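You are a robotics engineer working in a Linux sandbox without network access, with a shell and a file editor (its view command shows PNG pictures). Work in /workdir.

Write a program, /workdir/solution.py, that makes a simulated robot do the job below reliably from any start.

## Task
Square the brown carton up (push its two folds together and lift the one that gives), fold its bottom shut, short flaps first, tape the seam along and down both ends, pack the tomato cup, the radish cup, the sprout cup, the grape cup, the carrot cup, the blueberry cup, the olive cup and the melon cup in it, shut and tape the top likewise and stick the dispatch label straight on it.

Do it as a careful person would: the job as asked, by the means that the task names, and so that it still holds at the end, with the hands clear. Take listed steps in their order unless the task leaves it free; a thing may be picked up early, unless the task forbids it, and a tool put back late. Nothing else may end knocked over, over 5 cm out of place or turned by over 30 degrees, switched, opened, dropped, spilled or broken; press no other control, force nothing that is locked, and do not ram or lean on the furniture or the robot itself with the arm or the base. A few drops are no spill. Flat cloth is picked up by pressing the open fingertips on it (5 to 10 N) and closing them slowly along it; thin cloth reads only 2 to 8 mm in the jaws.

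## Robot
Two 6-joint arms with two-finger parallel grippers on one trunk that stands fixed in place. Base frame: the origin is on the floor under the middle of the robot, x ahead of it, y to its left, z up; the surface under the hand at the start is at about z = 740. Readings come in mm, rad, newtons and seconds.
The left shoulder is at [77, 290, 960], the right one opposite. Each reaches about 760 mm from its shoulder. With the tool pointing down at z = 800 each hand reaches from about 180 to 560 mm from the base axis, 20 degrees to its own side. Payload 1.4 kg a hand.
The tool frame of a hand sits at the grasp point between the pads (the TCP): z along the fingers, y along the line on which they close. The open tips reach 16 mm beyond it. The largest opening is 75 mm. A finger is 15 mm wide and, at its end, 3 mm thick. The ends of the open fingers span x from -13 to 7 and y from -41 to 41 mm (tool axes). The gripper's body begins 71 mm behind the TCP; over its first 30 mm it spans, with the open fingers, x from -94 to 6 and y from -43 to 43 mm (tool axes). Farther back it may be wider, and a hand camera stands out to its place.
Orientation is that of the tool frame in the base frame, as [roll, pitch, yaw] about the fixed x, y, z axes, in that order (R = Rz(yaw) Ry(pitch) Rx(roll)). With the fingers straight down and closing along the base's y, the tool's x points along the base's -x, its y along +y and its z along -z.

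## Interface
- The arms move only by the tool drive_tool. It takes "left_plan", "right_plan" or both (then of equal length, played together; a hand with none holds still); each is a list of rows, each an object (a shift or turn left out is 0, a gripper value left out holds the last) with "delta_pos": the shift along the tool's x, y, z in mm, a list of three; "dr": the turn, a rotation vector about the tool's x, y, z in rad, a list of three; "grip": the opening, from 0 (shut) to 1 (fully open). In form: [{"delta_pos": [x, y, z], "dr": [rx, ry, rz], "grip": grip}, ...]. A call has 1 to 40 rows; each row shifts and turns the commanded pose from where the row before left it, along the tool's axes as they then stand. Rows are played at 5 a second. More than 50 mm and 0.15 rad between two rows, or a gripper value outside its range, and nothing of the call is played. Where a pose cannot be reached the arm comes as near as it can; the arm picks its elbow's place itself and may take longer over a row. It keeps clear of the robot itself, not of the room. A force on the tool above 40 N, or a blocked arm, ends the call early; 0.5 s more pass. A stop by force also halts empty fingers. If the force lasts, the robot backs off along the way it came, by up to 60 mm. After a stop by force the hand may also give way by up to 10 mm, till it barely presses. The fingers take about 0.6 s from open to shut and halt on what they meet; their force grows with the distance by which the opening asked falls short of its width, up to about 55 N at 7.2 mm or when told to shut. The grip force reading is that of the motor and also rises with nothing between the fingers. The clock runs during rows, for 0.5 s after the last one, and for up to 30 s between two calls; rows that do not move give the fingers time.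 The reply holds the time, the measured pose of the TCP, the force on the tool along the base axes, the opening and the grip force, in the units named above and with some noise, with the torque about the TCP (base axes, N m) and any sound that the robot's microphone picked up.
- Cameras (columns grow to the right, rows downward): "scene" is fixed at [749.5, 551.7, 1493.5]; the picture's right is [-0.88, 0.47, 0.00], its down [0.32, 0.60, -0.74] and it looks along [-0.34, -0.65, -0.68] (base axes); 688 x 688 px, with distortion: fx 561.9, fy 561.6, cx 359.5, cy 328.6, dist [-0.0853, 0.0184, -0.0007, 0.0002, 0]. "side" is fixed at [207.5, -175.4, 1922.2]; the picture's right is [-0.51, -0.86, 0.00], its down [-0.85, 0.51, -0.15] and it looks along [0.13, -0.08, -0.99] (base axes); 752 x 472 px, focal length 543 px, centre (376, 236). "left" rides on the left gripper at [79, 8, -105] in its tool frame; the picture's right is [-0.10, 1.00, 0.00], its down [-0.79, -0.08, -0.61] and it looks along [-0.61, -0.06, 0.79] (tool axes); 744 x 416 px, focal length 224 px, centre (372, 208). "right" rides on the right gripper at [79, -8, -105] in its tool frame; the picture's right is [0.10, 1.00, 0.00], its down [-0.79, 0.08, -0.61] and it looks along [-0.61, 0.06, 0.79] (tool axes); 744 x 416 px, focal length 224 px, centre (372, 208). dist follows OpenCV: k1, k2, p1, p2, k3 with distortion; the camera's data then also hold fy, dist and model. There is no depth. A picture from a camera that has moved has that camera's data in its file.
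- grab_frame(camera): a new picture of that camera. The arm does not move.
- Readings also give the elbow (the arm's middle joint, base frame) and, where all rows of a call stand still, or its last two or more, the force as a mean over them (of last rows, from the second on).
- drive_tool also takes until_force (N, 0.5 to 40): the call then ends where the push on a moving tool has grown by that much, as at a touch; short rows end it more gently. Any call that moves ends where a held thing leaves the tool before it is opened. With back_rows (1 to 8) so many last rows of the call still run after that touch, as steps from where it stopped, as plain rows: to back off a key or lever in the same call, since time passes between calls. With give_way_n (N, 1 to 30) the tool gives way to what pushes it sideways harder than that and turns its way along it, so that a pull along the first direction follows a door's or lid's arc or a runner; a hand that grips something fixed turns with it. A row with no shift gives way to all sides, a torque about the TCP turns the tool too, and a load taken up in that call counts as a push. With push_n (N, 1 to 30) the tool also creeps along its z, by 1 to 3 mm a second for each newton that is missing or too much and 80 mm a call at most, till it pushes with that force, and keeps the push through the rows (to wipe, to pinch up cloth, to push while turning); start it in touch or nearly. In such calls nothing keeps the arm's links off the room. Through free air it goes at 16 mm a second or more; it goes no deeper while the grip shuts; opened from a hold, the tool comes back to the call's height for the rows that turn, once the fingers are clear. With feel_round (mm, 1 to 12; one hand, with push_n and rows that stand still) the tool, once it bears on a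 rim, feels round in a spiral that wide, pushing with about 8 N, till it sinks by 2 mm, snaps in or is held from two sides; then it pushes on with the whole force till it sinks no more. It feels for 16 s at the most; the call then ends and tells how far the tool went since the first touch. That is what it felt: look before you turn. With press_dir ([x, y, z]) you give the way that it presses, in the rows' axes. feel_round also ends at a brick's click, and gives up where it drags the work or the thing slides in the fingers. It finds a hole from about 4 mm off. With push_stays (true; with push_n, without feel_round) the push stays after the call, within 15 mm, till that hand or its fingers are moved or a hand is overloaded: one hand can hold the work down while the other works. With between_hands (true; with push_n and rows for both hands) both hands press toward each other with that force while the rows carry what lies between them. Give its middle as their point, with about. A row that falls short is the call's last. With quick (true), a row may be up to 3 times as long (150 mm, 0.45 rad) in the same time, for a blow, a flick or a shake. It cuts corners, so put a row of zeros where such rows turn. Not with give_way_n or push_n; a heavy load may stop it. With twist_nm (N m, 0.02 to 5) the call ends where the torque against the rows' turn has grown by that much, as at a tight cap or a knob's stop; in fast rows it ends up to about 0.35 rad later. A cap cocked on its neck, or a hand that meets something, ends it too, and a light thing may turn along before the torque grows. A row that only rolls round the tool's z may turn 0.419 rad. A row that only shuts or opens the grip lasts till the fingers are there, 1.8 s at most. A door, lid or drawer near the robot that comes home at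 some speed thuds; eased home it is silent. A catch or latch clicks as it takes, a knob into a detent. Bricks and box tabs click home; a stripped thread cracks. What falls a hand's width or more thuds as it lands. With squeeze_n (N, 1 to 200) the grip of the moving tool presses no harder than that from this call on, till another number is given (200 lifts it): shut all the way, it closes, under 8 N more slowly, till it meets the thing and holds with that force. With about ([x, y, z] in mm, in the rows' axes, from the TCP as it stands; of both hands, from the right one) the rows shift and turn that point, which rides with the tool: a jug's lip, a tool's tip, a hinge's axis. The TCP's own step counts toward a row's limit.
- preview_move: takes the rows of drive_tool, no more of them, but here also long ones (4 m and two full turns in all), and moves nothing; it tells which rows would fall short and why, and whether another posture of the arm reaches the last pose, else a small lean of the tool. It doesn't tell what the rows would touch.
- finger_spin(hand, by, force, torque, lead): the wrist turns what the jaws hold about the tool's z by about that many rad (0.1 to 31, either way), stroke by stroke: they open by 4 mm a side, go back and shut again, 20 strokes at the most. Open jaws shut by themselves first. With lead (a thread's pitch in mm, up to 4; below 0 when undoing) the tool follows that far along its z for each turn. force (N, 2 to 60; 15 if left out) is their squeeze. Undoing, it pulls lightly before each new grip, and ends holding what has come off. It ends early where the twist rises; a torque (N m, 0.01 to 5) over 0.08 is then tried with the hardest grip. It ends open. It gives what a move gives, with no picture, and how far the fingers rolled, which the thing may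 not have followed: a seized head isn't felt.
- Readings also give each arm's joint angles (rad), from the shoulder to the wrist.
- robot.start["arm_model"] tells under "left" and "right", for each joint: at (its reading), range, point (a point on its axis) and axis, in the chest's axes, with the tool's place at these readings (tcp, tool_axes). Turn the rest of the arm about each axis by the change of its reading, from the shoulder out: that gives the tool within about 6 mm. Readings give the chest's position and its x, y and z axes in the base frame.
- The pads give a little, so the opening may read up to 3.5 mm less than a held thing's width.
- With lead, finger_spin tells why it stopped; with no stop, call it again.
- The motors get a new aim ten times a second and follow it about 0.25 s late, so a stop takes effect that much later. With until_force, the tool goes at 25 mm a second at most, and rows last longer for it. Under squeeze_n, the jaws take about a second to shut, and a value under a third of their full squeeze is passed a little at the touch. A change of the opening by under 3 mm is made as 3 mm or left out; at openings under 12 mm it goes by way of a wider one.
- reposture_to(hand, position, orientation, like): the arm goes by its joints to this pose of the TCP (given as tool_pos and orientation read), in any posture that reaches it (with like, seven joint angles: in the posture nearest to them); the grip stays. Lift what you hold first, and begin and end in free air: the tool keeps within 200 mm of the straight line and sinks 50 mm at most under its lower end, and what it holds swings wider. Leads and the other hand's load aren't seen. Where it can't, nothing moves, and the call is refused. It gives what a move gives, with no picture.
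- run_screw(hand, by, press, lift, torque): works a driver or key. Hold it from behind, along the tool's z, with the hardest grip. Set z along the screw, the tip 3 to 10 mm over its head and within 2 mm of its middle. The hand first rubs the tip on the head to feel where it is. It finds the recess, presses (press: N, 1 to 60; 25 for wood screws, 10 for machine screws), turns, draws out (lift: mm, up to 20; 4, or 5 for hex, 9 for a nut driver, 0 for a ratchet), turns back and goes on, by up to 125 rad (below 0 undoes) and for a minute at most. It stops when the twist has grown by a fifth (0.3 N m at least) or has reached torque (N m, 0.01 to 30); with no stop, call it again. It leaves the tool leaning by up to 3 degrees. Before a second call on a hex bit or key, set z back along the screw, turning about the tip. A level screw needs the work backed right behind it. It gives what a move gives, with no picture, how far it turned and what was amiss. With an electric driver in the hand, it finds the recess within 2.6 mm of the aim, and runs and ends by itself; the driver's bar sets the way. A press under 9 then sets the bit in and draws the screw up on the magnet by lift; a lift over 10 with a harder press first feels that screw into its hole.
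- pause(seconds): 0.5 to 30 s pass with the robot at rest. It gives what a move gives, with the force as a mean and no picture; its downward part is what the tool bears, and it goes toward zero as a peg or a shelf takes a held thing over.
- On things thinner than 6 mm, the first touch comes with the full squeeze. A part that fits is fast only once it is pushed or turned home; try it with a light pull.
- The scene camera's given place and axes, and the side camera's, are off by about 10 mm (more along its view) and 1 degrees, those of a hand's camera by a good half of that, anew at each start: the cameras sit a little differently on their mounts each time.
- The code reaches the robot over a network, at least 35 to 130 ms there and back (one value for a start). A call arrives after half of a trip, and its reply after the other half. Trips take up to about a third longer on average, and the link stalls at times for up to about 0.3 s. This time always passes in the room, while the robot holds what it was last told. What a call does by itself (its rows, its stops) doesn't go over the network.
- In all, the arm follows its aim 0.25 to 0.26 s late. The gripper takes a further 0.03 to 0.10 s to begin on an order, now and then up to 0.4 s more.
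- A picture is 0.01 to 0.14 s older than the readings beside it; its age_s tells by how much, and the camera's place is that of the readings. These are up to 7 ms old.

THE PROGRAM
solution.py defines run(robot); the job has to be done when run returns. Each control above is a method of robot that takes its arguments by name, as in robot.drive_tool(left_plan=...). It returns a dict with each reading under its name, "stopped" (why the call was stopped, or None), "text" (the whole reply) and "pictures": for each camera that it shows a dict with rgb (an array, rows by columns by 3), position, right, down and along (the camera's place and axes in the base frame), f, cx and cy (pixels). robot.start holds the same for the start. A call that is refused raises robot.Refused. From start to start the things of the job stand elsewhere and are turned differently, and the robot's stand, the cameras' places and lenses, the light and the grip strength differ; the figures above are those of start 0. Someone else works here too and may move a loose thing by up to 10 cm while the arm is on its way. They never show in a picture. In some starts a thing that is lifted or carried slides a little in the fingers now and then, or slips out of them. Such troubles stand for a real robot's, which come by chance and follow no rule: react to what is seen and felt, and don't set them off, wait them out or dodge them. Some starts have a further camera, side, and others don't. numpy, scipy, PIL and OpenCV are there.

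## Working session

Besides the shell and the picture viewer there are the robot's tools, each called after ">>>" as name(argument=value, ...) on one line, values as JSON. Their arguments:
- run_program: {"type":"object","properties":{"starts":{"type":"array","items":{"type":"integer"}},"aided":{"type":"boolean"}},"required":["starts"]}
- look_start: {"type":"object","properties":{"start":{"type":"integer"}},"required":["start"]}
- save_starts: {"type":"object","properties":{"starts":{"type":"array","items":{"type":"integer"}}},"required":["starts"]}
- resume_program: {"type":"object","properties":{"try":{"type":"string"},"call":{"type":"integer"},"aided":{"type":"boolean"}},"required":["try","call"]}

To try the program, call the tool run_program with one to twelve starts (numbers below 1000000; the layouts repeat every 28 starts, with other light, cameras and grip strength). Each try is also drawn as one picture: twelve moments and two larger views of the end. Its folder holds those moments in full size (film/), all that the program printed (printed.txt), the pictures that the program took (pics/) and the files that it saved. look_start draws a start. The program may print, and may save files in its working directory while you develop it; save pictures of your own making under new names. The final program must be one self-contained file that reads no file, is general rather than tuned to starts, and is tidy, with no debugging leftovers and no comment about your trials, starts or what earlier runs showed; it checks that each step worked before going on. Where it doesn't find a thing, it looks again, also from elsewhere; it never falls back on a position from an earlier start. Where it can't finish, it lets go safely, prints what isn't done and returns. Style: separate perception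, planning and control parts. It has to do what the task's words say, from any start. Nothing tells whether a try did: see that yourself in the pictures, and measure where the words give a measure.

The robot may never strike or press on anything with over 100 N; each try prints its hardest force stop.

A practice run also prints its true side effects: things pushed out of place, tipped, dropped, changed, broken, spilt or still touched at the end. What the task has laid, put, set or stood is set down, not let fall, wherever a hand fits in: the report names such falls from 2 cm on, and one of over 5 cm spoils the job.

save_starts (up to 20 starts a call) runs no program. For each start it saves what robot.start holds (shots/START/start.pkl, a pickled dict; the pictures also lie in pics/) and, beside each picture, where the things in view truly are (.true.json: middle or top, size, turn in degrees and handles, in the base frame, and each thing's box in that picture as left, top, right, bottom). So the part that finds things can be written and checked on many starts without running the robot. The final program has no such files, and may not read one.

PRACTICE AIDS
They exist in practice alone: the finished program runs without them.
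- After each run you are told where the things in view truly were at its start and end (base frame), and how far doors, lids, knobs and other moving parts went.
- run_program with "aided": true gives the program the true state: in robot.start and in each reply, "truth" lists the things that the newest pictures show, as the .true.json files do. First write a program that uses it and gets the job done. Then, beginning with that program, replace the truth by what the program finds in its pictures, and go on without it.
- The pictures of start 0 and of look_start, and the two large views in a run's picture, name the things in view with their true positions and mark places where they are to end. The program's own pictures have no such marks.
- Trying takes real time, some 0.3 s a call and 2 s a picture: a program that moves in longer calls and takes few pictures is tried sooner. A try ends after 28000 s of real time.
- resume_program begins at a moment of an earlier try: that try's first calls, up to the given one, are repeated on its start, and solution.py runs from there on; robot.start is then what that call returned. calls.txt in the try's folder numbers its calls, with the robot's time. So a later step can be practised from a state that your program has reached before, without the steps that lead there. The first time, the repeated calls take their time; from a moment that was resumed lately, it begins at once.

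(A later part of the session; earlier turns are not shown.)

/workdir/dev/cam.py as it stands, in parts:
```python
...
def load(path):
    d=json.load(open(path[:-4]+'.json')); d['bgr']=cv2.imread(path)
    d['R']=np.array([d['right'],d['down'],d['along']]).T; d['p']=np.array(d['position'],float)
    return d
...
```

```bash
cd /workdir; cat dev/kin.py dev/body.py
```

```text
import math
import numpy as np
import cv2
from scipy.spatial.transform import Rotation

# ---------------------------------------------------------------- geometry

X, Y, Z = np.eye(3)
HANDS = ("left", "right")


def vec(*values):
    return np.array(values, float)


def unit(v):
    v = np.asarray(v, float)
    return v / max(float(np.linalg.norm(v)), 1e-12)


def norm(v):
    return float(np.linalg.norm(v))


def cross(a, b):
    return np.array([a[1] * b[2] - a[2] * b[1], a[2] * b[0] - a[0] * b[2], a[0] * b[1] - a[1] * b[0]])


def sind(degrees):
    return math.sin(math.radians(degrees))


def cosd(degrees):
    return math.cos(math.radians(degrees))


def rot(rotvec):
    return cv2.Rodrigues(np.asarray(rotvec, float))[0]


def turn(axis, degrees):
    return rot(unit(axis) * math.radians(degrees))


def rotvec_of(R):
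    return Rotation.from_matrix(R).as_rotvec()


def pose(R=None, p=(0, 0, 0)):
    T = np.eye(4)
    if R is not None:
        T[:3, :3] = R
    T[:3, 3] = p
    return T


def inv(T):
    return pose(T[:3, :3].T, -T[:3, :3].T @ T[:3, 3])


def apply(T, points):
    return np.asarray(points, float) @ T[:3, :3].T + T[:3, 3]


def shifted(T, d):
    return pose(T[:3, :3], T[:3, 3] + np.asarray(d, float))


def about(point, axis, degrees):
    """The rigid motion that turns about a line."""
    R = turn(axis, degrees)
    point = np.asarray(point, float)
    return pose(R, point - R @ point)


def axes_zx(z, x):
    z = unit(z)
    x = unit(np.asarray(x, float) - z * np.dot(x, z))
    return np.column_stack([x, cross(z, x), z])


def axes_zy(z, y):
    z = unit(z)
    y = unit(np.asarray(y, float) - z * np.dot(y, z))
    return np.column_stack([cross(y, z), y, z])


def heading(degrees):
    return vec(math.cos(math.radians(degrees)), math.sin(math.radians(degrees)), 0)


def bearing(v):
    return math.degrees(math.atan2(v[1], v[0]))


def wrap(degrees, period=360.0):
    return (degrees + period / 2) % period - period / 2


def blend(A, B, s):
    return pose(A[:3, :3] @ rot(rotvec_of(A[:3, :3].T @ B[:3, :3]) * s), A[:3, 3] * (1 - s) + B[:3, 3] * s)


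def gap(A, B):
    """Distance (mm) and angle (rad) between two poses."""
    c = (np.trace(A[:3, :3].T @ B[:3, :3]) - 1) / 2
    return norm(A[:3, 3] - B[:3, 3]), math.acos(max(-1.0, min(1.0, c)))


# -------------------------------------------------------------- kinematics

class Kinematics:
    """Forward and closed-form inverse kinematics of one arm, from the robot's arm model."""

    USED = [0, 1, 3, 4, 5, 6]

    def __init__(self, start, hand):
        model = start["arm_model"][hand]
        chest = pose(np.array(start["chest axes"], float).T, start["chest position"])
        self.q0 = np.array(model["at"], float)[self.USED]
        self.low, self.high = np.array(model["range"], float)[self.USED].T
        self.points = apply(chest, np.array(model["point"], float)[self.USED])
        self.axes = np.array([unit(chest[:3, :3] @ a) for a in np.array(model["axis"], float)[self.USED]])
        tool = np.array(model["tool_axes"], float)
        self.tool0 = chest @ pose(axes_zx(tool[2], tool[0]), model["tcp"])
        pts, ax = self.points, self.axes
        self.wrist0 = pts[5] + ax[5] * np.dot(pts[4] - pts[5], ax[5])
        self.wrist_in_tool = apply(inv(self.tool0), self.wrist0)
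        self.base = pts[0]
        self.side0 = ax[1]
        self.out0 = cross(self.side0, Z)
        flat = lambda p: vec(np.dot(p - self.base, self.out0), p[2])
        self.shoulder2 = flat(pts[1])
        links = [flat(pts[2]) - flat(pts[1]), flat(pts[3]) - flat(pts[2]), flat(self.wrist0) - flat(pts[3])]
        self.length = [norm(v) for v in links]
        self.pitch0 = [-math.atan2(v[1], v[0]) for v in links]
        self.low[2] = self.q0[2] - (self.pitch0[1] - self.pitch0[0]) + 0.15

    def chain(self, q):
        """The motion of each link from the model's posture."""
        T, out = np.eye(4), []
        for k in range(6):
            R = rot(self.axes[k] * (q[k] - self.q0[k]))
            T = T @ pose(R, self.points[k] - R @ self.points[k])
            out.append(T)
        return out

    def forward(self, q):
        return self.chain(q)[-1] @ self.tool0

    def skeleton(self, q):
        """Shoulder, elbow, wrist pitch joint and wrist centre, and the tool's pose."""
        c = self.chain(q)
        pts = [apply(c[0], self.points[1]), apply(c[1], self.points[2]), apply(c[2], self.points[3]),
               apply(c[3], self.wrist0)]
        return np.array(pts), c[-1] @ self.tool0

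    def inverse(self, T):
        """Joint angles for a tool pose (limits unchecked), or None where the arm is too short."""
        w = apply(T, self.wrist_in_tool) - self.base
        azimuth = math.atan2(w[1], w[0])
        out = vec(math.cos(azimuth), math.sin(azimuth), 0)
        side = cross(Z, out)
        q = self.q0.copy()
        swing = math.radians(wrap(math.degrees(azimuth) - bearing(self.out0)))
        q[0] += swing * np.sign(self.axes[0][2])
        q[0] = (q[0] + math.pi - 0.2) % (2 * math.pi) - math.pi + 0.2
        z = T[:3, 2]
        pitch = -math.atan2(z[2], np.dot(z, out))
        if pitch < -1.9:
            pitch += 2 * math.pi
        r = math.hypot(w[0], w[1]) - self.length[2] * math.cos(pitch) - self.shoulder2[0]
        h = w[2] + self.base[2] + self.length[2] * math.sin(pitch) - self.shoulder2[1]
        a, b, d = self.length[0], self.length[1], math.hypot(r, h)
        if d >= a + b or d <= abs(a - b):
            return None
        line = -math.atan2(h, r)
        upper = line - math.acos((a * a + d * d - b * b) / (2 * a * d))
        fore = line + math.acos((b * b + d * d - a * a) / (2 * b * d))
        q[1] += upper - self.pitch0[0]
        q[2] += fore - self.pitch0[1] - (upper - self.pitch0[0])
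        q[3] += pitch - self.pitch0[2] - (fore - self.pitch0[1])
        rest = (rot(Z * swing) @ rot(self.side0 * (pitch - self.pitch0[2]))).T @ T[:3, :3]
        yaw_axis, z0 = self.axes[4], self.tool0[:3, 2]
        yaw = math.atan2(np.dot(cross(z0, rest[:, 2]), yaw_axis), np.dot(z0, rest[:, 2]))
        q[4] += yaw
        x0, x = self.tool0[:3, 0], rot(-yaw_axis * yaw) @ rest[:, 0]
        q[5] += math.atan2(np.dot(cross(x0, x), self.axes[5]), np.dot(x0, x))
        q[5] = (q[5] + math.pi) % (2 * math.pi) - math.pi
        return q

    def margin(self, q):
        """How far (rad) the posture is from its nearest joint limit; below 0 beyond one."""
        if q is None:
            return -9.0
        return float(min((q - self.low).min(), (self.high - q).min()))

    def slack(self, T):
        return self.margin(self.inverse(T))

    def jacobian(self, q, point):
        """Rows: the motion (mm) of a point of the hand and its turn, for a turn of each joint."""
        J = np.zeros((6, 6))
        for k, T in enumerate(self.chain(q)):
            axis = T[:3, :3] @ self.axes[k]
            J[:3, k], J[3:, k] = cross(axis, point - apply(T, self.points[k])), axis
        return J

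    STIFFNESS = np.array([250.0, 320.0, 280.0, 13.5, 13.5, 12.0])

    def loaded(self, T, force, point=None, torque=(0, 0, 0)):
        """The pose to command so that the soft arm, standing at T, exerts this force (N) at the point."""
        q = self.inverse(T)
        if q is None:
            return T
        J = self.jacobian(q, T[:3, 3] if point is None else point)
        tau = J[:3].T @ np.asarray(force, float) / 1000 + J[3:].T @ np.asarray(torque, float)
        return self.forward(q + tau / self.STIFFNESS) @ inv(self.forward(q)) @ T


# ------------------------------------------------- planning: room and paths

TABLE = 740.0
TIP = vec(-3, 0, 16)
FULL_OPENING = 75.0
CAMERA_IN_TOOL = {"left": vec(79, 8, -105), "right": vec(79, -8, -105)}
FINGER_BALLS = np.array([[-3, 1, 12, 4.5], [-5, 2, 3, 9], [-5, 4, -12, 11], [-24, 3, -14, 9], [-6, 8, -32, 13],
                         [-27, 7, -34, 12], [-48, 5, -36, 10], [-6, 15, -58, 16], [-34, 15, -58, 16],
                         [-60, 14, -58, 16], [-83, 14, -62, 16]], float)
FINGERTIPS = [0, 1, len(FINGER_BALLS), len(FINGER_BALLS) + 1]
FINGER_ENDS = [k + n for n in (0, len(FINGER_BALLS)) for k in range(4)]
FINGERS = list(range(2 * len(FINGER_BALLS)))
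PALM_BALLS = np.array([[-12, 26, -84, 20], [-12, -26, -84, 20], [-76, 26, -84, 20], [-76, -26, -84, 20],
                       [-44, 18, -92, 28], [-44, -18, -92, 28], [-44, 0, -128, 35], [-44, 0, -166, 36],
                       [12, 0, -98, 14], [38, 0, -101, 9], [57, 0, -103, 9]], float)


def box(T, half):
    return T, np.asarray(half, float), False


def drum(T, radius, half_height):
    return T, vec(radius, radius, half_height), True


def hand_balls(hand, opening):
    """Balls (x, y, z, radius) that cover a hand, in its tool frame; the fingers' balls come first."""
    one = FINGER_BALLS + vec(0, opening / 2, 0, 0)
    return np.vstack([one, one * vec(1, -1, 1, 1), PALM_BALLS, np.append(CAMERA_IN_TOOL[hand], 20)])


def placed(T, balls):
    return np.column_stack([apply(T, balls[:, :3]), balls[:, 3]])


def arm_balls(kin, q, tool_balls):
    """Balls that cover the hand (first) and the moving links of an arm."""
    links = kin.chain(q)
    shoulder, elbow, pitch = (apply(links[k], kin.points[k + 1]) for k in range(3))
    wrist = apply(links[3], kin.wrist0)
    motor = wrist + 1.4 * (apply(links[3], kin.points[4]) - wrist)
    along = unit(pitch - elbow)
    knee = elbow + 14 * along + 56 * cross(along, links[0][:3, :3] @ kin.side0)
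    centres = [motor, (motor + pitch) / 2] + [pitch + (knee - pitch) * s for s in (0, 0.2, 0.4, 0.6, 0.8, 1)] \
        + [elbow + (shoulder - elbow) * s for s in (0, 0.25, 0.5)]
    radii = [36, 36, 42, 38, 38, 42, 48, 48, 48, 42, 42]
    return np.vstack([placed(links[-1] @ kin.tool0, tool_balls), np.column_stack([centres, radii])])


class Room:
    """What an arm has to keep clear of: named groups of boxes and drums, and balls."""

    def __init__(self, groups, balls=None):
        self.groups = groups
        shapes = [s for group in groups.values() for s in group]
        self.names = [name for name, group in groups.items() for _ in group]
        self.axes = np.array([s[0][:3, :3] for s in shapes])
        self.offsets = np.einsum("sj,sjk->sk", np.array([s[0][:3, 3] for s in shapes]), self.axes)[:, None]
        self.halves = np.array([s[1] for s in shapes])[:, None]
        self.round = np.array([s[2] for s in shapes])
        self.balls = balls

    def without(self, *names):
        return Room({k: v for k, v in self.groups.items() if k not in names}, self.balls)

    def plus(self, **groups):
        return Room({**self.groups, **groups}, self.balls)

    def gaps(self, balls):
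        """The free distance from each shape (rows) to each ball (columns)."""
        local = np.abs(balls[:, :3] @ self.axes - self.offsets)
        local[self.round, :, 0] = np.hypot(local[self.round, :, 0], local[self.round, :, 1])
        local[self.round, :, 1] = 0
        out = local - self.halves
        return np.sqrt((np.maximum(out, 0) ** 2).sum(2)) + np.minimum(out.max(2), 0) - balls[:, 3]

    def clearance(self, balls):
        least = self.gaps(balls).min()
        return float(least if self.balls is None else min(least, ball_gap(balls, self.balls)))


def ball_gap(a, b):
    d = np.sqrt(((a[:, None, :3] - b[None, :, :3]) ** 2).sum(2))
    return float((d - a[:, None, 3] - b[None, :, 3]).min())


FIXED_SHAPES = {
    "table": [box(pose(None, [0, 0, TABLE - 100]), [3000, 3000, 100])],
    "robot": [box(pose(None, [0, 0, 830]), [125, 420, 70]), drum(pose(None, [-60, 0, 1200]), 70, 400),
              box(pose(None, [0, 0, 1450]), [170, 120, 110])],
}


class PathPlanner:
    """Free moves of one arm in joint space: straight if that is clear, else by two random trees."""

    WEIGHTS = vec(1.0, 1.0, 0.8, 0.55, 0.5, 0.4)

    def __init__(self, kin, room, tool_balls, seed=0):
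        self.kin, self.room, self.tool_balls = kin, room, tool_balls
        self.random = np.random.default_rng(seed)
        self.low, self.high = kin.low + 0.1, kin.high - 0.1
        self.low[4], self.high[4] = kin.low[4] + 0.2, kin.high[4] - 0.2
        self.ends, self.margin = [], 0.0

    def clearance(self, q):
        return self.room.clearance(arm_balls(self.kin, q, self.tool_balls))

    def distance(self, a, b):
        return np.sqrt((((a - b) * self.WEIGHTS) ** 2).sum(-1))

    def free(self, q):
        """Near the ends the path may be as tight as they are; elsewhere it keeps the margin."""
        need = min([self.margin] + [c - 1 + 60 * self.distance(q, end) for end, c in self.ends])
        return self.clearance(q) >= need

    def open_between(self, a, b):
        count = max(1, math.ceil(self.distance(a, b) / 0.035))
        order = sorted(range(1, count + 1), key=lambda k: -(k & -k))
        return all(self.free(a + (b - a) * k / count) for k in order)

    def plan(self, start, goal):
        self.ends = [(start, self.clearance(start)), (goal, self.clearance(goal))]
        for self.margin, rounds in ((35, 250), (20, 500), (8, 1500)):
            path = [start, goal] if self.open_between(start, goal) else self.grow(start, goal, rounds)
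            if path:
                return self.shorten(path)
        return None

    def sample(self, start, goal, spread):
        middle = start + (goal - start) * self.random.random()
        return np.clip(middle + self.random.normal(0, spread, 6) / np.sqrt(self.WEIGHTS), self.low, self.high)

    def grow(self, start, goal, rounds):
        trees = [([start], [-1]), ([goal], [-1])]
        for k in range(rounds):
            mine, other = trees[k % 2], trees[1 - k % 2]
            target = self.sample(start, goal, self.random.choice([0.15, 0.3, 0.6]))
            if self.extend(mine, target, 2) is not None and self.extend(other, mine[0][-1], 30):
                halves = []
                for nodes, parents in trees:
                    chain, at = [], len(nodes) - 1
                    while at >= 0:
                        chain.append(nodes[at])
                        at = parents[at]
                    halves.append(chain)
                return halves[0][::-1] + halves[1][1:]
        return None

    def extend(self, tree, target, steps):
        """True if the tree has reached the target, False if it came nearer, None if it is stuck."""
        nodes, parents = tree
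        at, result = int(np.argmin(self.distance(np.array(nodes), target))), None
        for _ in range(steps):
            far = self.distance(nodes[at], target)
            q = nodes[at] + (target - nodes[at]) * min(1.0, 0.16 / max(far, 1e-9))
            if not self.open_between(nodes[at], q):
                break
            nodes.append(q)
            parents.append(at)
            at, result = len(nodes) - 1, far <= 0.16
            if result:
                break
        return result

    def shorten(self, path):
        for _ in range(40 if len(path) > 2 else 0):
            if len(path) < 3:
                break
            i, j = sorted(self.random.choice(len(path) - 1, 2, replace=False))
            a = path[i] + (path[i + 1] - path[i]) * self.random.random()
            b = path[j] + (path[j + 1] - path[j]) * self.random.random()
            if self.open_between(path[i], path[j + 1]):
                path = path[:i + 1] + path[j + 1:]
            elif self.open_between(a, b):
                path = path[:i + 1] + [a, b] + path[j + 1:]
        return path
```

```bash
cd /workdir; cat dev/world.py dev/arms.py
```

```text
# ------------------------------------------------------ what is known of the job

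CUP_RADIUS, CUP_HEIGHT = 27.0, 60.0
HALF_LENGTH, HALF_WIDTH, HALF_HEIGHT, BOARD, FLAP = 125.0, 85.0, 48.0, 4.0, 86.0
SIDES = ("left", "right", "near", "far")
ROLLER, ROLLER_RADIUS = vec(232, -41, 0), 14.0
GUN_BALLS = np.array([[-45, 0, 0, 22], [-15, 0, 0, 22], [118, 26, 0, 52], [90, 50, 0, 30], [146, 50, 0, 30],
                      [118, 55, 0, 30], [146, 2, 0, 30], [90, 2, 0, 30], [185, -10, 0, 28], [218, -20, 14, 16],
                      [218, -20, -14, 16], [232, -41, 14, 14], [232, -41, -14, 14]], float)


class Carton:
    """The carton as a ring of four walls. Its frame has x along the length, toward the robot's right, and z
    through the opening that is being worked on. Flap angles run from 0 (straight on) to 90 (shut)."""

    def __init__(self, T, skew=90.0, upper=None, lower=None):
        self.T, self.skew = T, skew
        self.upper = dict(upper or dict.fromkeys(SIDES, 0.0))
        self.lower = dict(lower or dict.fromkeys(SIDES, 0.0))

    def but(self, T=None, skew=None, **upper):
        return Carton(self.T if T is None else T, self.skew if skew is None else skew, {**self.upper, **upper},
                      self.lower)

    def wall(self, side):
        """A wall's frame (x along it, y outward, z as the carton's) at its middle, and its half length."""
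        slant = vec(cosd(self.skew), sind(self.skew), 0)
        across = vec(slant[1], -slant[0], 0)
        out, middle, half = {"left": (-across, -X * HALF_LENGTH, HALF_WIDTH), "right": (across, X * HALF_LENGTH, HALF_WIDTH),
                             "near": (-Y, -slant * HALF_WIDTH, HALF_LENGTH), "far": (Y, slant * HALF_WIDTH, HALF_LENGTH)}[side]
        return self.T @ pose(axes_zy(Z, out), middle + out * BOARD / 2), half

    def flap(self, side, angle=None, upper=True):
        """A flap's frame on the middle of its crease: x along the crease, y out of its face, z toward its edge."""
        W, half = self.wall(side)
        if angle is None:
            angle = (self.upper if upper else self.lower)[side]
        height = HALF_HEIGHT - (BOARD if half == HALF_WIDTH else 0)
        return W @ pose(None if upper else turn(Y, 180)) @ pose(turn(X, angle), Z * height)

    def flap_shape(self, side, angle=None, upper=True):
        return box(self.flap(side, angle, upper) @ pose(None, Z * FLAP / 2), [self.wall(side)[1] - 2, BOARD / 2, FLAP / 2])

    def groups(self):
        walls = [box(W, [half + 2, BOARD / 2, HALF_HEIGHT]) for W, half in map(self.wall, SIDES)]
        out = {"carton": walls + [self.flap_shape(side, upper=False) for side in SIDES]}
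        return {**out, **{side + " flap": [self.flap_shape(side)] for side in SIDES}}


def gun_shapes(G):
    return [box(G, [60, 12, 20]), drum(G @ pose(None, [118, 26, 2]), 55, 30), drum(G @ pose(None, ROLLER), 15, 28),
            box(G @ pose(turn(Z, -55), [197, 0, 0]), [55, 16, 28]), box(G @ pose(None, [150, -10, -27]), [85, 35, 2])]


def feeder_shapes(L):
    """L is the label's frame: y along its length, away from the end that stands out."""
    return [box(L @ pose(None, [0, 28, -38]), [50, 58, 38]), box(L, [38, 57, 1])]


class World:
    def __init__(self):
        self.cups, self.carton, self.gun, self.label, self.leaflet = {}, None, None, None, []

    def groups(self):
        out = dict(FIXED_SHAPES)
        out.update({name: [drum(pose(None, p + Z * CUP_HEIGHT / 2), CUP_RADIUS + 1, CUP_HEIGHT / 2)] for name, p in self.cups.items()})
        if self.carton is not None:
            out.update(self.carton.groups())
        if self.gun is not None:
            out["gun"] = gun_shapes(self.gun)
        if self.label is not None:
            out["feeder"] = feeder_shapes(self.label)
        if self.leaflet:
            out["leaflet"] = self.leaflet
        return out


# ------------------------------------------------------- planning: hand poses

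def strain(kin, T, room, tool_balls, skip=None, want=25.0):
    """How awkward a tool pose is: 0 with room to spare, 1 at a joint's end or in touch, more beyond.
    The balls that `skip` picks may touch. Also gives the arm's balls."""
    q = kin.inverse(T)
    if q is None:
        return 6 + norm(T[:3, 3] - kin.base) / 200, None
    balls = arm_balls(kin, q, tool_balls)
    tested = balls if skip is None else np.delete(balls, skip, 0)
    return max(0.0, 1 - kin.margin(q) / 0.35, 1 - room.clearance(tested) / want), balls


def minimise(cost, seeds, spread, rounds=14, brood=14, seed=1):
    """A small evolution strategy: the best parameters near the seeds, and their cost."""
    random = np.random.default_rng(seed)
    spread = np.asarray(spread, float)
    pool = sorted(((cost(np.asarray(s, float)), k, np.asarray(s, float)) for k, s in enumerate(seeds)))
    for k in range(rounds):
        parents = pool[:max(1, 4 - 4 * k // rounds)]
        scale = 0.85 ** (k * 14 / rounds)
        for j in range(brood):
            child = parents[j % len(parents)][2] + random.normal(0, 1, len(spread)) * spread * scale
            pool.append((cost(child), len(seeds) + k * brood + j, child))
        pool = sorted(pool)[:4]
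    return pool[0][2], pool[0][0]


# ----------------------------------------------------------------- control

class Trouble(Exception):
    """A step cannot go on as planned."""


def between(start, poses, step, swing):
    """Evenly spaced poses from the start through the given ones."""
    out = []
    for goal in poses:
        far, angle = gap(start, goal)
        count = max(1, math.ceil(far / step - 1e-6), math.ceil(angle / swing - 1e-6))
        out += [blend(start, goal, (k + 1) / count) for k in range(count)]
        start = goal
    return out


class Arms:
    """Both arms: readings, the commanded poses, and moves given as poses in the base frame."""

    def __init__(self, robot, world):
        self.robot, self.world, self.state = robot, world, robot.start
        self.kin = {hand: Kinematics(robot.start, hand) for hand in HANDS}
        self.aim = {hand: self.read(hand) for hand in HANDS}
        self.load = {hand: np.zeros((0, 4)) for hand in HANDS}

    def read(self, hand):
        R = Rotation.from_euler("xyz", self.state[hand + "_orientation"]).as_matrix()
        return pose(R, self.state[hand + "_tool_pos"])

    def joints(self, hand):
        return np.array(self.state[hand + "_joint angles"], float)[Kinematics.USED]

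    def force(self, hand):
        return np.array(self.state[hand + "_ft_force"], float)

    def opening(self, hand):
        return float(self.state[hand + "_opening"])

    def tool_balls(self, hand, opening=None):
        return np.vstack([hand_balls(hand, self.opening(hand) if opening is None else opening), self.load[hand]])

    def room(self, hand):
        """All that this hand has to keep clear of, with the other arm where it is now."""
        other = HANDS[1 - HANDS.index(hand)]
        return Room(self.world.groups(), arm_balls(self.kin[other], self.joints(other), self.tool_balls(other)))

    def play(self, paths, grips=None, **options):
        """Plays poses, one a row, for one hand or both. Gives None, or why the move ended early."""
        count = max(len(path) for path in paths.values())
        for first in range(0, count, 40):
            plans = {}
            for hand, path in paths.items():
                rows = []
                for k in range(first, min(first + 40, count)):
                    T = path[min(k, len(path) - 1)]
                    step = inv(self.aim[hand]) @ T
                    rows.append({"delta_pos": step[:3, 3].tolist(), "dr": rotvec_of(step[:3, :3]).tolist()})
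                    self.aim[hand] = T
                if grips and grips.get(hand) is not None:
                    rows[0]["grip"] = min(1.0, max(0.0, grips[hand] / FULL_OPENING))
                plans[hand + "_plan"] = rows
            self.state = self.robot.drive_tool(**plans, **options)
            why = self.state["stopped"] or ("out of reach" if "out of reach" in self.state["text"] else None)
            if why:
                self.aim.update({hand: self.read(hand) for hand in paths})
                return why
        return None

    def move(self, hand, *poses, step=25.0, swing=0.11, grip=None, **options):
        return self.play({hand: between(self.aim[hand], poses, step, swing)}, {hand: grip}, **options)

    def both(self, pairs, step=25.0, swing=0.11, grips=None, **options):
        """Moves both hands in step through pairs of poses (left, right)."""
        paths, last = {hand: [] for hand in HANDS}, [self.aim[hand] for hand in HANDS]
        for pair in pairs:
            count = max(len(between(a, [b], step, swing)) for a, b in zip(last, pair))
            for hand, a, b in zip(HANDS, last, pair):
                paths[hand] += [blend(a, b, (k + 1) / count) for k in range(count)]
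            last = pair
        return self.play(paths, grips, **options)

    def grip(self, hand, opening, rows=1, **options):
        return self.play({hand: [self.aim[hand]] * rows}, {hand: opening}, **options)

    def travel(self, hand, goal, grip=None, room=None, pace=1.0):
        """Goes to a pose by a clear way; the fingers go to the given opening (mm) meanwhile."""
        kin = self.kin[hand]
        target = kin.inverse(goal)
        if kin.margin(target) < 0:
            raise Trouble("a pose is out of the %s arm's reach" % hand)
        balls = self.tool_balls(hand, max(self.opening(hand), grip or 0))
        room = room or self.room(hand)
        if room.clearance(arm_balls(kin, target, balls)) < 0:
            raise Trouble("something is in the %s arm's way" % hand)
        for attempt in range(2):
            start = kin.inverse(self.aim[hand])
            start = self.joints(hand) if start is None else start
            way = PathPlanner(kin, room, balls, attempt).plan(start, target)
            if way is None:
                break
            rows, last, before = [], self.aim[hand], self.aim[hand]
            for a, b in zip(way, way[1:]):
                for s in np.linspace(0, 1, 2 + int(np.abs(b - a).max() / 0.012))[1:]:
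                    T = kin.forward(a + (b - a) * s)
                    far, angle = gap(last, T)
                    if far > 38 * pace or angle > 0.13:
                        rows.append(before)
                        last = before
                    before = T
            why = self.play({hand: between(self.aim[hand], rows + [goal], 48, 0.148)}, {hand: grip})
            far, angle = gap(self.read(hand), goal)
            if why is None and far < 14 and angle < 0.07:
                return
            self.aim[hand] = self.read(hand)
        raise Trouble("no clear way for the %s arm" % hand)
```

```bash
cd /workdir; cat dev/plans.py dev/tools.py; cat mk.sh; cat dev/e11.py
```

```text
def tool_at(p, R, point=TIP):
    return pose(R, p - R @ point)


FLOOR = 745


def lowest(carton):
    return min(T[2, 3] - np.abs(T[2, :3]) @ half for group in carton.groups().values() for T, half, _ in group)


def set_down(carton):
    return carton.but(shifted(carton.T, Z * (TABLE - lowest(carton))))


def end_grip(hand, place, pitch, lean, out=0.0):
    """In the carton's frame: an open hand with both tips on an end wall."""
    inward = X if hand == "left" else -X
    way = vec(0, cosd(pitch), sind(pitch))
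    R = axes_zx(inward * cosd(lean) + way * sind(lean), inward * sind(lean) - way * cosd(lean))
    return tool_at(vec(0, *place) - inward * (HALF_LENGTH + BOARD + out), R)


def carry_path(carton, goal, count=6, lift=20.0):
    """The carton's poses from where it stands to the goal, clear of the table."""
    path = [set_down(carton.but(blend(carton.T, goal, k / count))).T for k in range(count + 1)]
    return [path[0]] + [shifted(T, Z * lift) for T in path] + [path[-1]]


def plan_carry(kins, world, goal):
    """Where both hands press on the end walls to carry the carton to the goal: their poses in its frame."""
    path = carry_path(world.carton, goal, 4)
    room = Room(world.groups()).without(*world.carton.groups())
    body = Room(world.carton.but(np.eye(4)).groups())
    balls = {hand: hand_balls(hand, FULL_OPENING) for hand in HANDS}

    def cost(hand, place, pitch, lean):
        grip, off = end_grip(hand, place, pitch, lean), end_grip(hand, place, pitch, lean, 25)
        worst = [1 - body.clearance(np.delete(placed(grip, balls[hand]), FINGER_ENDS, 0)) / 15]
        for T, local in [(path[0], off), (path[-1], off)] + [(T, grip) for T in path[2:-2] + [path[0], path[-1]]]:
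            value, arm = strain(kins[hand], T @ local, room, balls[hand], want=20)
            if arm is not None:
                value = max(value, 1 - body.clearance(placed(inv(T), arm[len(balls[hand]):])) / 25,
                            1 - (np.delete(arm[:, 2] - arm[:, 3], FINGER_ENDS).min() - FLOOR) / 25)
            worst.append(value)
        return max(worst) + 0.1 * np.mean(worst)

    def total(p):
        both = [cost("left", p[:2], p[2], p[3]), cost("right", p[:2], p[4], p[5])]
        reach = max(abs(p[1]) + 41 * abs(cosd(pitch)) for pitch in (p[2], p[4]))
        return max(both) + 0.3 * sum(both) + max(0, max(abs(p[0]) + 41 * abs(sind(pitch)) for pitch in (p[2], p[4])) - 64) / 8 + max(0, reach - 44) / 15 + norm(p[:2]) / 100 + max(0, p[3] - 26, p[5] - 26) / 5

    seeds = []
    for down in (20, 45, 70, 100, 130):
        way = world.carton.T[:3, :3].T @ (X * cosd(down) - Z * sind(down))
        pitch = math.degrees(math.atan2(way[2], way[1]))
        seeds += [(s, t, pitch, lean, pitch, lean) for s, t in ((0, 0), (35, 0), (-35, 0), (0, 25)) for lean in (15, 25)]
    p, value = minimise(total, seeds, (12, 6, 12, 7, 12, 7), rounds=20)
    return p, [cost("left", p[:2], p[2], p[3]), cost("right", p[:2], p[4], p[5])]


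def camera_mount(hand):
    side = 1 if hand == "left" else -1
    return pose(axes_zx([-0.61, -0.06 * side, 0.79], [-0.10 * side, 1, 0]), CAMERA_IN_TOOL[hand])


def plan_view(kin, hand, room, tool_balls, points, eye, near=None, seed=1):
    """A tool pose from which the hand's camera, about at `eye`, has the points in the free part of its picture."""
    points, mount = np.atleast_2d(points), camera_mount(hand)
    span = norm(eye - points.mean(0))

    def cost(q):
        balls = arm_balls(kin, q, tool_balls)
        camera = kin.forward(q) @ mount
        local = apply(inv(camera), points)
        u, v = (local[:, :2] / np.maximum(local[:, 2:], 20)).T
        outside = max(0, np.abs(u).max() - 1.3) + max(0, v.max() + 0.2) + max(0, -0.8 - v.min())
        tight = max(0, 1 - kin.margin(q) / 0.25) + 2 * max(0, 1 - room.clearance(balls) / 45)
        away = 0 if near is None else 0.04 * norm(q - near)
        return 3 * outside + 2 * tight + norm(camera[:3, 3] - eye) / span + 0.1 * abs(u.mean()) + away

    seeds = [kin.q0] + ([] if near is None else [near])
    look = unit(points.mean(0) - eye)
    for roll in range(0, 360, 30):
        R = turn(look, roll) @ axes_zx(look, cross(look, vec(0.3, 0.5, 0.8))) @ turn(X, -25)
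        q = kin.inverse(pose(R, eye) @ inv(mount))
        if q is not None:
            seeds.append(np.clip(q, kin.low + 0.2, kin.high - 0.2))
    q, value = minimise(cost, seeds, [0.2] * 6, rounds=30, seed=seed)
    return kin.forward(q), value


# ------------------------------------------------------------- dev tools
import sys, pickle, os
np.set_printoptions(precision=1, suppress=True, linewidth=220)
MODEL = {'arm_model': {'left': {'at': [0.54681, 0.28187, 0.0, 1.52646, 1.32959, 1.56364, 0.54262], 'range': [[-2.58309, 3.01942], [-1.53589, 2.05949], [0.0, 0.0], [0.03491, 3.05433], [-1.53589, 1.53589], [0.03491, 3.10669], [-2.05949, 2.05949]], 'point': [[60.0, 300.0, -40.9], [77.1, 289.6, 0.0], [77.1, 289.6, 0.0], [139.8, 251.4, 253.6], [355.3, 120.2, 254.2], [389.3, 99.6, 180.4], [355.5, 119.8, 144.9]], 'axis': [[0.0, 0.0, -1.0], [0.5199, 0.8542, 0.0], [0.0, 0.0, 0.0], [0.5199, 0.8542, 0.0], [0.5199, 0.8542, 0.0], [0.8542, -0.5199, 0.0037], [0.0006, 0.008, 1.0]], 'slides': [False, False, False, False, False, False, False], 'tcp': [311.4, 119.0, 14.0], 'tool_axes': [[-1.0, 0.0043, 0.0005], [0.0042, 1.0, -0.008], [-0.0006, -0.008, -1.0]]}, 'right': {'at': [0.31608, 0.28152, 0.0, 1.52699, 1.32837, 1.57464, 0.31137], 'range': [[-2.58309, 3.01942], [-1.53589, 2.05949], [0.0, 0.0], [0.03491, 3.05433], [-1.53589, 1.53589], [0.03491, 3.10669], [-2.05949, 2.05949]], 'point': [[60.0, -300.0, -40.9], [79.0, -293.8, 0.0], [79.0, -293.8, 0.0], [148.7, -271.0, 253.6], [388.4, -192.6, 254.3], [426.3, -180.2, 180.4], [389.0, -192.6, 145.0]], 'axis': [[0.0, 0.0, 1.0], [-0.3108, 0.9505, 0.0], [0.0, 0.0, 0.0], [-0.3108, 0.9505, 0.0], [-0.3108, 0.9505, 0.0], [-0.9505, -0.3108, -0.0047], [0.0057, -0.0022, -1.0]], 'slides': [False, False, False, False, False, False, False], 'tcp': [345.7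, -193.1, 13.7], 'tool_axes': [[-1.0, -0.0048, -0.0057], [-0.0047, 1.0, -0.0022], [0.0057, -0.0022, -1.0]]}}, 'chest axes': [[1.0, 0.0, 0.0], [0.0, 1.0, 0.0], [0.0, 0.0, 1.0]], 'chest position': [0.0, 0.0, 960.0]}

class Spy:
    """Dev wrapper round the robot: logs calls, keeps the newest truth."""
    def __init__(self, robot):
        self.r = robot; self.Refused = robot.Refused; self.calls = 0
        self.start = dict(robot.start)
        if "arm_model" not in self.start: self.start.update(MODEL)
        self.truth = {}; self.note(robot.start); self.dry = type(robot).__name__ == 'Fake'; self.verbose = not self.dry; self.arms = None
    def note(self, r):
        self.fresh = {t["name"]: t for t in r.get("truth", []) or []}
        self.truth.update(self.fresh)
    def grab_frame(self, camera):
        r = self.r.grab_frame(camera=camera); self.calls += 1; self.note(r)
        with open("log.txt", "a") as o: o.write(repr({"t": self.arms.state["t"] if self.arms else 0, "truth": list(self.truth.values()), "n": -1}) + "\n")
        return r
    def preview_move(self, **k):
        self.calls += 1; return self.r.preview_move(**k)
    def pause(self, **k):
        self.calls += 1; return self.r.pause(**k)
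    def drive_tool(self, **k):
        r = self.r.drive_tool(**k); self.calls += 1
        f = sys._getframe(1)
        while f.f_code.co_name in ("play", "move", "both", "grip") and f.f_back: f = f.f_back
        tag = f.f_code.co_name
        if tag == "travel": tag = f.f_back.f_code.co_name + ">"; f = f.f_back
        s = "%3d %5.1f %-16s" % (self.calls, r["t"], "%s:%d" % (tag[:12], f.f_lineno))
        for h in HANDS:
            if h + "_plan" in k and self.arms:
                T = pose(Rotation.from_euler("xyz", r[h + "_orientation"]).as_matrix(), r[h + "_tool_pos"]); A = self.arms.aim[h]
                s += " %s%s e%s a%.0f F%s o%.1f" % (h[0].upper(), np.round(T[:3, 3]).astype(int), np.round(T[:3, 3] - A[:3, 3]).astype(int), math.degrees(gap(T, A)[1]), np.round(r[h + "_ft_force"]).astype(int), r[h + "_opening"])
        extra = [l for l in r["text"].split("\n") if l.strip() and not l.startswith(("t:", "left_", "right_", "stops so", "stopped in", "chest", "left joints", "right joints", "truth", "hardest"))]
        s += " " + (r["stopped"] or "")[:70] + " | ".join(extra)[:130]
        if self.verbose or r["stopped"] or extra: print(s)
        with open("log.txt", "a") as o:
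            o.write(repr({"n": self.calls, "tag": tag, "aim": {h: self.arms.aim[h].tolist() for h in HANDS} if self.arms else None, "s": {a: v for a, v in r.items() if a not in ("pictures",)}}) + "\n")
        return r
    def angles(self, *cams):
        self.truth = {k: v for k, v in self.truth.items() if "carton" not in k}
        for c in cams or ("scene",): self.grab_frame(c)
        c = self.truth.get("brown carton")
        if not self.dry: print("      ", " ".join("%s=%d" % ("".join(w[0] for w in n.split()[2:]), t["now"]) for n, t in self.truth.items() if "now" in t), (c["centre"], c["yaw"], c["tilt"]) if c else "")


def setup(robot):
    spy = Spy(robot); world = World(); arms = Arms(spy, world); spy.arms = arms
    return spy, world, arms


def truth_things(spy, world):
    for n, t in spy.truth.items():
        if n.endswith(" cup"): world.cups[n] = vec(*t["centre"]) - Z * 30
        elif n == "dispatch label": world.label = pose(turn(Z, t["yaw"]), t["centre"])
        elif n == "red tape gun" and t["centre"][2] < 775: world.gun = pose(turn(Z, t["yaw"]), t["handles"][0])



def carton_parts(spy):
    for n,t in spy.truth.items():
        if 'carton' in n: print('   ',n[12:],{k:v for k,v in t.items() if k in('centre','top','now','yaw','tilt')})


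def down(p, yaw=0, tilt=0):
    return pose(turn(Z, yaw) @ turn(Y, -tilt) @ axes_zx(-Z, -X), p)


def move_cup(spy, world, arms, hand, name, to, yaw=0):
    p = world.cups[name]
    arms.travel(hand, down(p + Z * 110, yaw), grip=75)
    arms.move(hand, down(p + Z * 42, yaw), step=15)
    arms.grip(hand, 0, squeeze_n=12); del world.cups[name]
    arms.move(hand, down(p + Z * 140, yaw), down(vec(*to, 880), yaw), down(vec(*to, 783), yaw), step=20)
    arms.grip(hand, 75); arms.move(hand, down(vec(*to, 870), yaw)); world.cups[name] = vec(*to, 740)


def peek(spy, arms, hand, points, eye):
    T, c = plan_view(arms.kin[hand], hand, arms.room(hand), arms.tool_balls(hand), np.array(points, float), vec(*eye), arms.joints(hand))
    if spy.dry: print("view", hand, round(c, 2), (T @ camera_mount(hand))[:3, 3])
    arms.travel(hand, T); return spy.grab_frame(hand)


def felt(arms, h, point=TIP):
    K = arms.kin[h]; T = arms.read(h); q = K.inverse(T); a = K.inverse(arms.aim[h])
    if q is None or a is None: return vec(0, 0, 0)
    J = K.jacobian(q, apply(T, point))[:3].T / 1000; w = 1 / np.array([1.5, 2, 1.5, .15, .1, .1])
    return np.linalg.lstsq(J * w[:, None], (a - q) * K.STIFFNESS * w, rcond=None)[0]
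#!/bin/bash
# usage: mk.sh exp.py  -> solution.py = kin body world arms tools + exp
cd /workdir; cat dev/kin.py dev/body.py dev/world.py dev/arms.py dev/plans.py dev/tools.py "$@" > solution.py; python3 -m py_compile solution.py


def carry(spy, world, arms, goal, F=11):
    p,c=plan_carry(arms.kin,world,goal); print(p,np.round(c,2).tolist())
    path=carry_path(world.carton,goal,6)
    def pair(T,out=0,F=0):
        P=[T@end_grip(h,p[:2],pitch,lean,out) for h,(pitch,lean) in zip(HANDS,(p[2:4],p[4:6]))]
        return [arms.kin[h].loaded(A,T[:3,0]*s*F,apply(A,TIP)) for h,A,s in zip(HANDS,P,(1,-1))]
    def tell(s):
        spy.grab_frame('scene'); c=spy.truth['brown carton']
        if not spy.dry: print('  ',s,c['centre'],c['yaw'],c['tilt'],spy.truth.get('brown carton left wall',{}).get('now'),*[f"{np.round(apply(arms.read(h),TIP))} F{felt(arms,h)}" for h in HANDS])
    for h,T in zip(HANDS,pair(path[0],25)): arms.travel(h,T,grip=75)
    arms.both([pair(path[0],2,F)],step=6); tell('press')
    for k,T in enumerate(path[1:]):
        arms.both([pair(T,2,F)],step=8,swing=0.06); tell(k)
    arms.both([pair(path[-1],25)],step=8); spy.angles('scene','side')
    world.carton=world.carton.but(path[-1])


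def run(robot):
    spy,world,arms=setup(robot); spy.verbose=False
    spy.grab_frame('scene'); truth_things(spy,world)
    world.gun=pose(turn(Z,10),[365,-367,769])
    world.cups={'a':vec(343,474,740),'b':vec(418,387,740),'c':vec(473,492,740),'d':vec(620,210,740),'e':vec(569,384,740)}
    c=spy.truth['brown carton']; ex=heading(c['yaw'])
    world.carton=Carton(pose(axes_zx(cross(ex,Z),ex),vec(*c['centre'][:2],829)+ex*3),88)
    carry(spy,world,arms,pose(turn(Z,-90),[390,30,874]))
    carton_parts(spy)
```

View /workdir/start0/pics/000_scene.png

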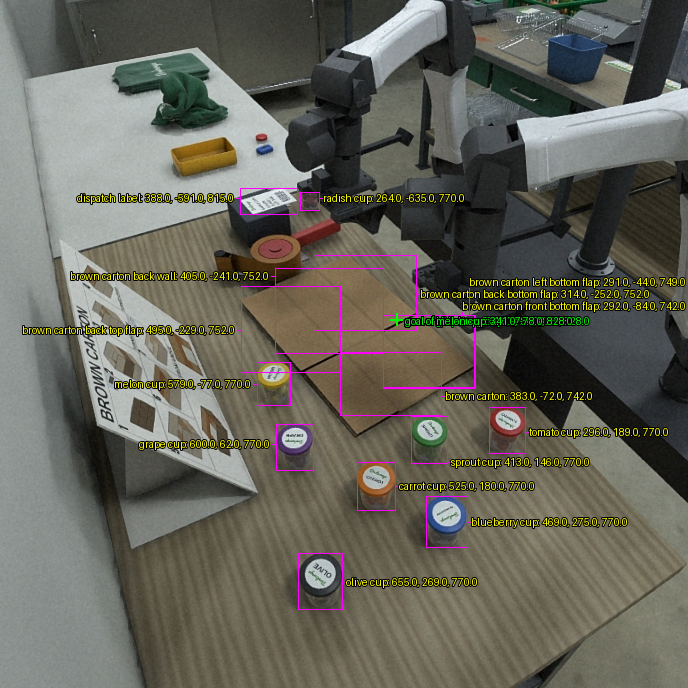

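```bash
cd /workdir; cat dev/e8.py dev/e9.py dev/e5.py; grep -n "def gun_at" -A25 dev/ctl.py; cat mont.py film.py; python3 - <<'E'
import json
for t in json.load(open('shots/11/pics/000_scene.true.json')) if isinstance(json.load(open('shots/11/pics/000_scene.true.json')),list) else json.load(open('shots/11/pics/000_scene.true.json'))['things']: print({k:v for k,v in t.items() if k!='box'})
E
```

```text
def run(robot):
    g=Rig(robot)
    c,ex,ey=vec(435,65,740),-Y,X
    A=c-125*ex; B=c+125*ex; C=B+170*ex
    t=lambda p,tilt: tool(p,ex*sd(tilt)-Z*cd(tilt))
    def cr(p,tau,w,F=(0,0,0)):
        R=axes_zy(-ex*sd(tau)-Z*cd(tau),-ex)
        T=pose(R,p-R@vec(-3,-w/2,16))
        return g.kin['right'].loaded(T,F,p)
    g.verbose=False
    g.both([t(A-ex*10+Z*150,5)],[t(C+ex*12+Z*150,-5)],grips=(0,0))
    g.both([t(A-ex*10+Z*15,5),t(A-ex*10+Z*0,5)],[t(C+ex*12+Z*15,-5),t(C+ex*12+Z*0,-5)])
    g.verbose=True
    g.both([push(g,'left',t(A-ex*3,8),ex*5)],[push(g,'right',t(C+ex*3,-8),-ex*5)],step=5)
    for F,z in ((15,10),(28,15),(28,45)):
        g.both([push(g,'left',t(A+ex*3,8),ex*F)],[push(g,'right',t(C-ex*5+Z*z,-8),-ex*F)],step=5,tag='F%d'%F)
    angles(g)
    A0=A.copy()
    def arc(th,sh,tl,F):
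        A=A0+ex*sh; B=A+250*ex
        P=B+(170 if th<35 and F>5 else 158)*(ex*cd(th)+Z*sd(th))
        g.both([push(g,'left',t(A+Z*(3 if th<50 and F>5 else 12),tl),ex*F)],[push(g,'right',t(P,-15 if F>5 else -35),-ex*F)],step=12,tag='th%d'%th)
        return A,B
    for a in ((30,0,8,12),(45,20,10,10),(60,70,20,9),(75,120,25,8),(90,165,35,7),(105,165,40,6)):
        A,B=arc(*a)
    angles(g)
    for th in (80,55,30):
        arc(th,165,40,0)
    angles(g)
    g.move('right',shifted(g.aim['right'],ex*40),shifted(g.aim['right'],ex*50+Z*40),grip=None); angles(g)
    g.snap('side')
def run(robot):
    g=Rig(robot)
    c,ex,ey=vec(436,-95,740),-Y,X
    A=c-125*ex; B=c+125*ex
    t=lambda p,tilt: tool(p,ex*sd(tilt)-Z*cd(tilt))
    def cr(p,tau,w,F=(0,0,0)):
        R=axes_zy(-ex*sd(tau)-Z*cd(tau),-ex)@turn(Y,-20)
        T=pose(R,p-R@vec(-3,-w/2,16))
        return g.kin['right'].loaded(T,F,p)
    def on(th,r,tau,F=(0,0,0)): return cr(B+r*(ex*cd(th)+Z*sd(th)),tau,75,F)
    g.move('right',shifted(on(40,170,50),ex*30+Z*20),grip=1)
    g.move('right',on(40,145,50),step=15)
    def cradle(th,F,w=75):
        tau=min(45,(180-th)*0.45)
        a=w*sd(tau)/sd(th)
        return cr(B+(170-a)*(ex*cd(th)+Z*sd(th)),tau,w,F)
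    for th in (55,70):
        g.move('right',on(th,130,48,-ex*2),step=12,tag='%d'%th)
    angles(g)
    g.move('right',cradle(85,-ex*2-Z*2),step=10,tag='85')
    g.move('right',cradle(97,-ex*2-Z*10),step=8,tag='97'); angles(g)
    g.move('left',t(A-ex*30+Z*20,40),t(A-ex*190+Z*200,20))
    angles(g)
    for th,F in ((110,8),(125,5),(140,3),(150,3)):
        g.move('right',cradle(th,-ex*1.5-Z*F),step=10,tag='%d'%th); angles(g)
    g.move('right',*[cradle(th,Z*0) for th in (140,125,110,95)],step=15); angles(g)
    g.move('right',shifted(cradle(85,Z*0),Z*30+ex*30),shifted(cradle(85,Z*0),Z*70+ex*70),step=15); angles(g)
    g.snap('side')
def run(robot):
    g=Rig(robot)
    G0=pose(turn(Z,10),[365,-374,769])
    P=gun_grasp('P',0,10,0); Q=gun_grasp('Q',0,40,0)
    g.jmove('right',shifted(G0@P,Z*120),grip=0.7)
    g.move('right',G0@P); g.snap('right')
    g.grip('right',0,2)
    g.move('right',shifted(G0@P,Z*40),step=10); g.snap('right'); g.show('gun')
    G1=pose(turn(Z,52),[310,-425,769])
    g.move('right',shifted(G1@P,Z*40),G1@P,step=15)
    g.grip('right',0.7,2); g.snap('right'); g.show('gun')
    g.move('right',shifted(G1@P,Z*110))
    G1=gun_truth(g)
    g.jmove('right',shifted(G1@Q,Z*110)); g.move('right',G1@Q); g.snap('right')
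    g.grip('right',0,2)
    g.move('right',shifted(G1@Q,Z*150),step=15); g.snap('right'); g.show('gun')
    d=Y
    g.jmove('right',gun_at(vec(435,-180,860),d,60)@Q)
    g.snap('right'); g.snap('scene'); g.snap('side'); g.show('gun')
197:def gun_at(p, d, beta):
198-    u = -(d * cd(beta) + Z * sd(beta))
199-    v = -d * sd(beta) + Z * cd(beta)
200-    R = np.column_stack([u, v, cross(u, v)])
201-    return pose(R, p - R @ ROLLER)
202-
203-
204-def gun_grasp(kind, gam, at, w=0):
205-    return pose(axes_zy(-Z * cd(gam) + X * sd(gam), Y if kind == "P" else -Y), [at, 0, w])
206-
207-
208-def gun_truth(g):
209-    t = g.truth["red tape gun"]
210-    return pose(turn(Z, t["yaw"]), t["handles"][0])
211-
212-
213-def gun_state(g, Q):
214-    G = g.read("right") @ inv(Q)
215-    r = apply(G, ROLLER)
216-    return "roller %s beta %.0f" % (np.round(r), math.degrees(math.atan2(-G[2, 0], G[2, 1])))
217-
218-
219-def wall_grip(p, a, e, psi, side=1):
220-    R = axes_zx(a * cd(psi) + e * sd(psi), side * (a * sd(psi) - e * cd(psi)))
221-    return pose(R, p - R @ TIP)
222-
import sys,glob,cv2,numpy as np,os
# mont.py run pattern [cols] [scale] [first:last]
run=sys.argv[1]
if run=='last': run=sorted(glob.glob('runs/*'),key=os.path.getmtime)[-1]
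elif not os.path.isdir(run): run=glob.glob(f'runs/{int(run):03d}_*')[0]
pats=sys.argv[2].split(',')
fs=sorted(f for p in pats for f in glob.glob(f'{run}/pics/*{p}*.png') if not os.path.basename(f).startswith('000'))
cols=int(sys.argv[3]) if len(sys.argv)>3 else 2
sc=float(sys.argv[4]) if len(sys.argv)>4 else 1
if len(sys.argv)>5 and sys.argv[5]!=':':
    a,b=sys.argv[5].split(':'); fs=fs[int(a) if a else None:int(b) if b else None]
crop=[int(v) for v in sys.argv[6].split(',')] if len(sys.argv)>6 else None
ims=[]
for f in fs:
    im=cv2.imread(f)
    if crop: im=im[crop[1]:crop[3],crop[0]:crop[2]]
    im=cv2.resize(im,None,fx=sc,fy=sc,interpolation=cv2.INTER_AREA if sc<1 else cv2.INTER_CUBIC)
    cv2.putText(im,os.path.basename(f)[:-4],(4,14),0,0.5,(0,255,255),1); ims.append(im)
H=max(i.shape[0] for i in ims);W=max(i.shape[1] for i in ims)
rows=(len(ims)+cols-1)//cols
out=np.zeros((rows*H,cols*W,3),np.uint8)
for k,i in enumerate(ims): out[k//cols*H:k//cols*H+i.shape[0],k%cols*W:k%cols*W+i.shape[1]]=i
cv2.imwrite('tmp/m.png',out); print(run,len(ims),out.shape)
import sys,glob,cv2,numpy as np,os
run=sys.argv[1]; run=sorted(glob.glob('runs/*'),key=os.path.getmtime)[-1] if run=='last' else glob.glob(f'runs/{int(run):03d}_*')[0]
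fs=sorted(glob.glob(run+'/film/*.png')); idx=[int(a) for a in sys.argv[2].split(',')]; sc=float(sys.argv[3]); crop=[int(v) for v in sys.argv[4].split(',')] if len(sys.argv)>4 else None
ims=[]
for k in idx:
    im=cv2.imread(fs[k]); im=im[crop[1]:crop[3],crop[0]:crop[2]] if crop else im
    im=cv2.resize(im,None,fx=sc,fy=sc,interpolation=cv2.INTER_AREA if sc<1 else cv2.INTER_CUBIC); cv2.putText(im,os.path.basename(fs[k])[:-4],(4,14),0,.5,(0,255,255)); ims.append(im)
c=min(4,len(ims)); ims+=[ims[0]*0]*(-len(ims)%c)
cv2.imwrite('tmp/m.png',np.vstack([np.hstack(ims[i:i+c]) for i in range(0,len(ims),c)]))
{'name': 'brown carton', 'centre': [435.0, 65.0, 742.0], 'size': [250.0, 96.0, 4.0], 'yaw': -90.0, 'tilt': 0, 'foot_top_z': [740.0, 743.0]}
{'name': 'tomato cup', 'centre': [408.0, 251.0, 770.0], 'size': [54.0, 54.0, 60.0], 'yaw': 72.0, 'tilt': 0, 'foot_top_z': [740.0, 800.0]}
{'name': 'brown carton inside', 'top': [393.0, 65.0, 828.0], 'size': [238.0, 158.0], 'yaw': -90.0}
{'name': 'radish cup', 'centre': [323.0, -532.0, 770.0], 'size': [54.0, 54.0, 60.0], 'yaw': 174.0, 'tilt': 0, 'foot_top_z': [740.0, 800.0]}
{'name': 'sprout cup', 'centre': [404.0, 373.0, 770.0], 'size': [54.0, 54.0, 60.0], 'yaw': 97.0, 'tilt': 0, 'foot_top_z': [740.0, 800.0]}
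{'name': 'grape cup', 'centre': [504.0, 273.0, 770.0], 'size': [54.0, 54.0, 60.0], 'yaw': 157.0, 'tilt': 0, 'foot_top_z': [740.0, 800.0]}
{'name': 'carrot cup', 'centre': [660.0, 352.0, 770.0], 'size': [54.0, 54.0, 60.0], 'yaw': 110.0, 'tilt': 0, 'foot_top_z': [740.0, 800.0]}
{'name': 'blueberry cup', 'centre': [569.0, 384.0, 770.0], 'size': [54.0, 54.0, 60.0], 'yaw': 164.0, 'tilt': 0, 'foot_top_z': [740.0, 800.0]}
{'name': 'olive cup', 'centre': [620.0, 210.0, 770.0], 'size': [54.0, 54.0, 60.0], 'yaw': -94.0, 'tilt': 0, 'foot_top_z': [740.0, 800.0]}
{'name': 'melon cup', 'centre': [778.0, 278.0, 770.0], 'size': [54.0, 54.0, 60.0], 'yaw': -145.0, 'tilt': 0, 'foot_top_z': [740.0, 800.0]}
{'name': 'dispatch label', 'centre': [510.0, -475.0, 815.0], 'size': [76.0, 114.0, 0.0], 'yaw': -90.0, 'tilt': 0, 'foot_top_z': [814.0, 816.0]}
{'name': 'brown carton back bottom flap', 'centre': [344.0, -105.0, 752.0], 'handles': [[309.0, -145.0, 752.0]], 'moves': 'turns', 'axis': [0.0, -1.0, 0.0], 'pivot': [387.0, -105.0, 752.0], 'now': 0.0, 'shut_open': [90.0, 0.0]}
{'name': 'brown carton front bottom flap', 'centre': [344.0, 65.0, 742.0], 'handles': [[309.0, 106.0, 742.0]], 'moves': 'turns', 'axis': [0.0, 1.0, 0.0], 'pivot': [387.0, 65.0, 742.0], 'now': 0.0, 'shut_open': [90.0, 0.0]}
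{'name': 'brown carton left bottom flap', 'centre': [348.0, 105.0, 749.0], 'handles': [[313.0, 78.0, 750.0]], 'moves': 'turns', 'axis': [0.0, -1.0, 0.03], 'pivot': [391.0, 105.0, 749.0], 'now': 0.0, 'shut_open': [90.0, 0.0]}
{'name': 'brown carton back wall', 'centre': [435.0, -105.0, 752.0], 'moves': 'turns', 'axis': [-1.0, 0.0, 0.0], 'pivot': [435.0, -230.0, 750.0], 'now': 178.0, 'shut_open': [90.0, 0.0]}
{'name': 'brown carton left wall', 'centre': [435.0, 105.0, 749.0], 'moves': 'turns', 'axis': [-1.0, 0.0, 0.0], 'pivot': [435.0, 20.0, 750.0], 'now': 2.0, 'shut_open': [90.0, 0.0]}
```

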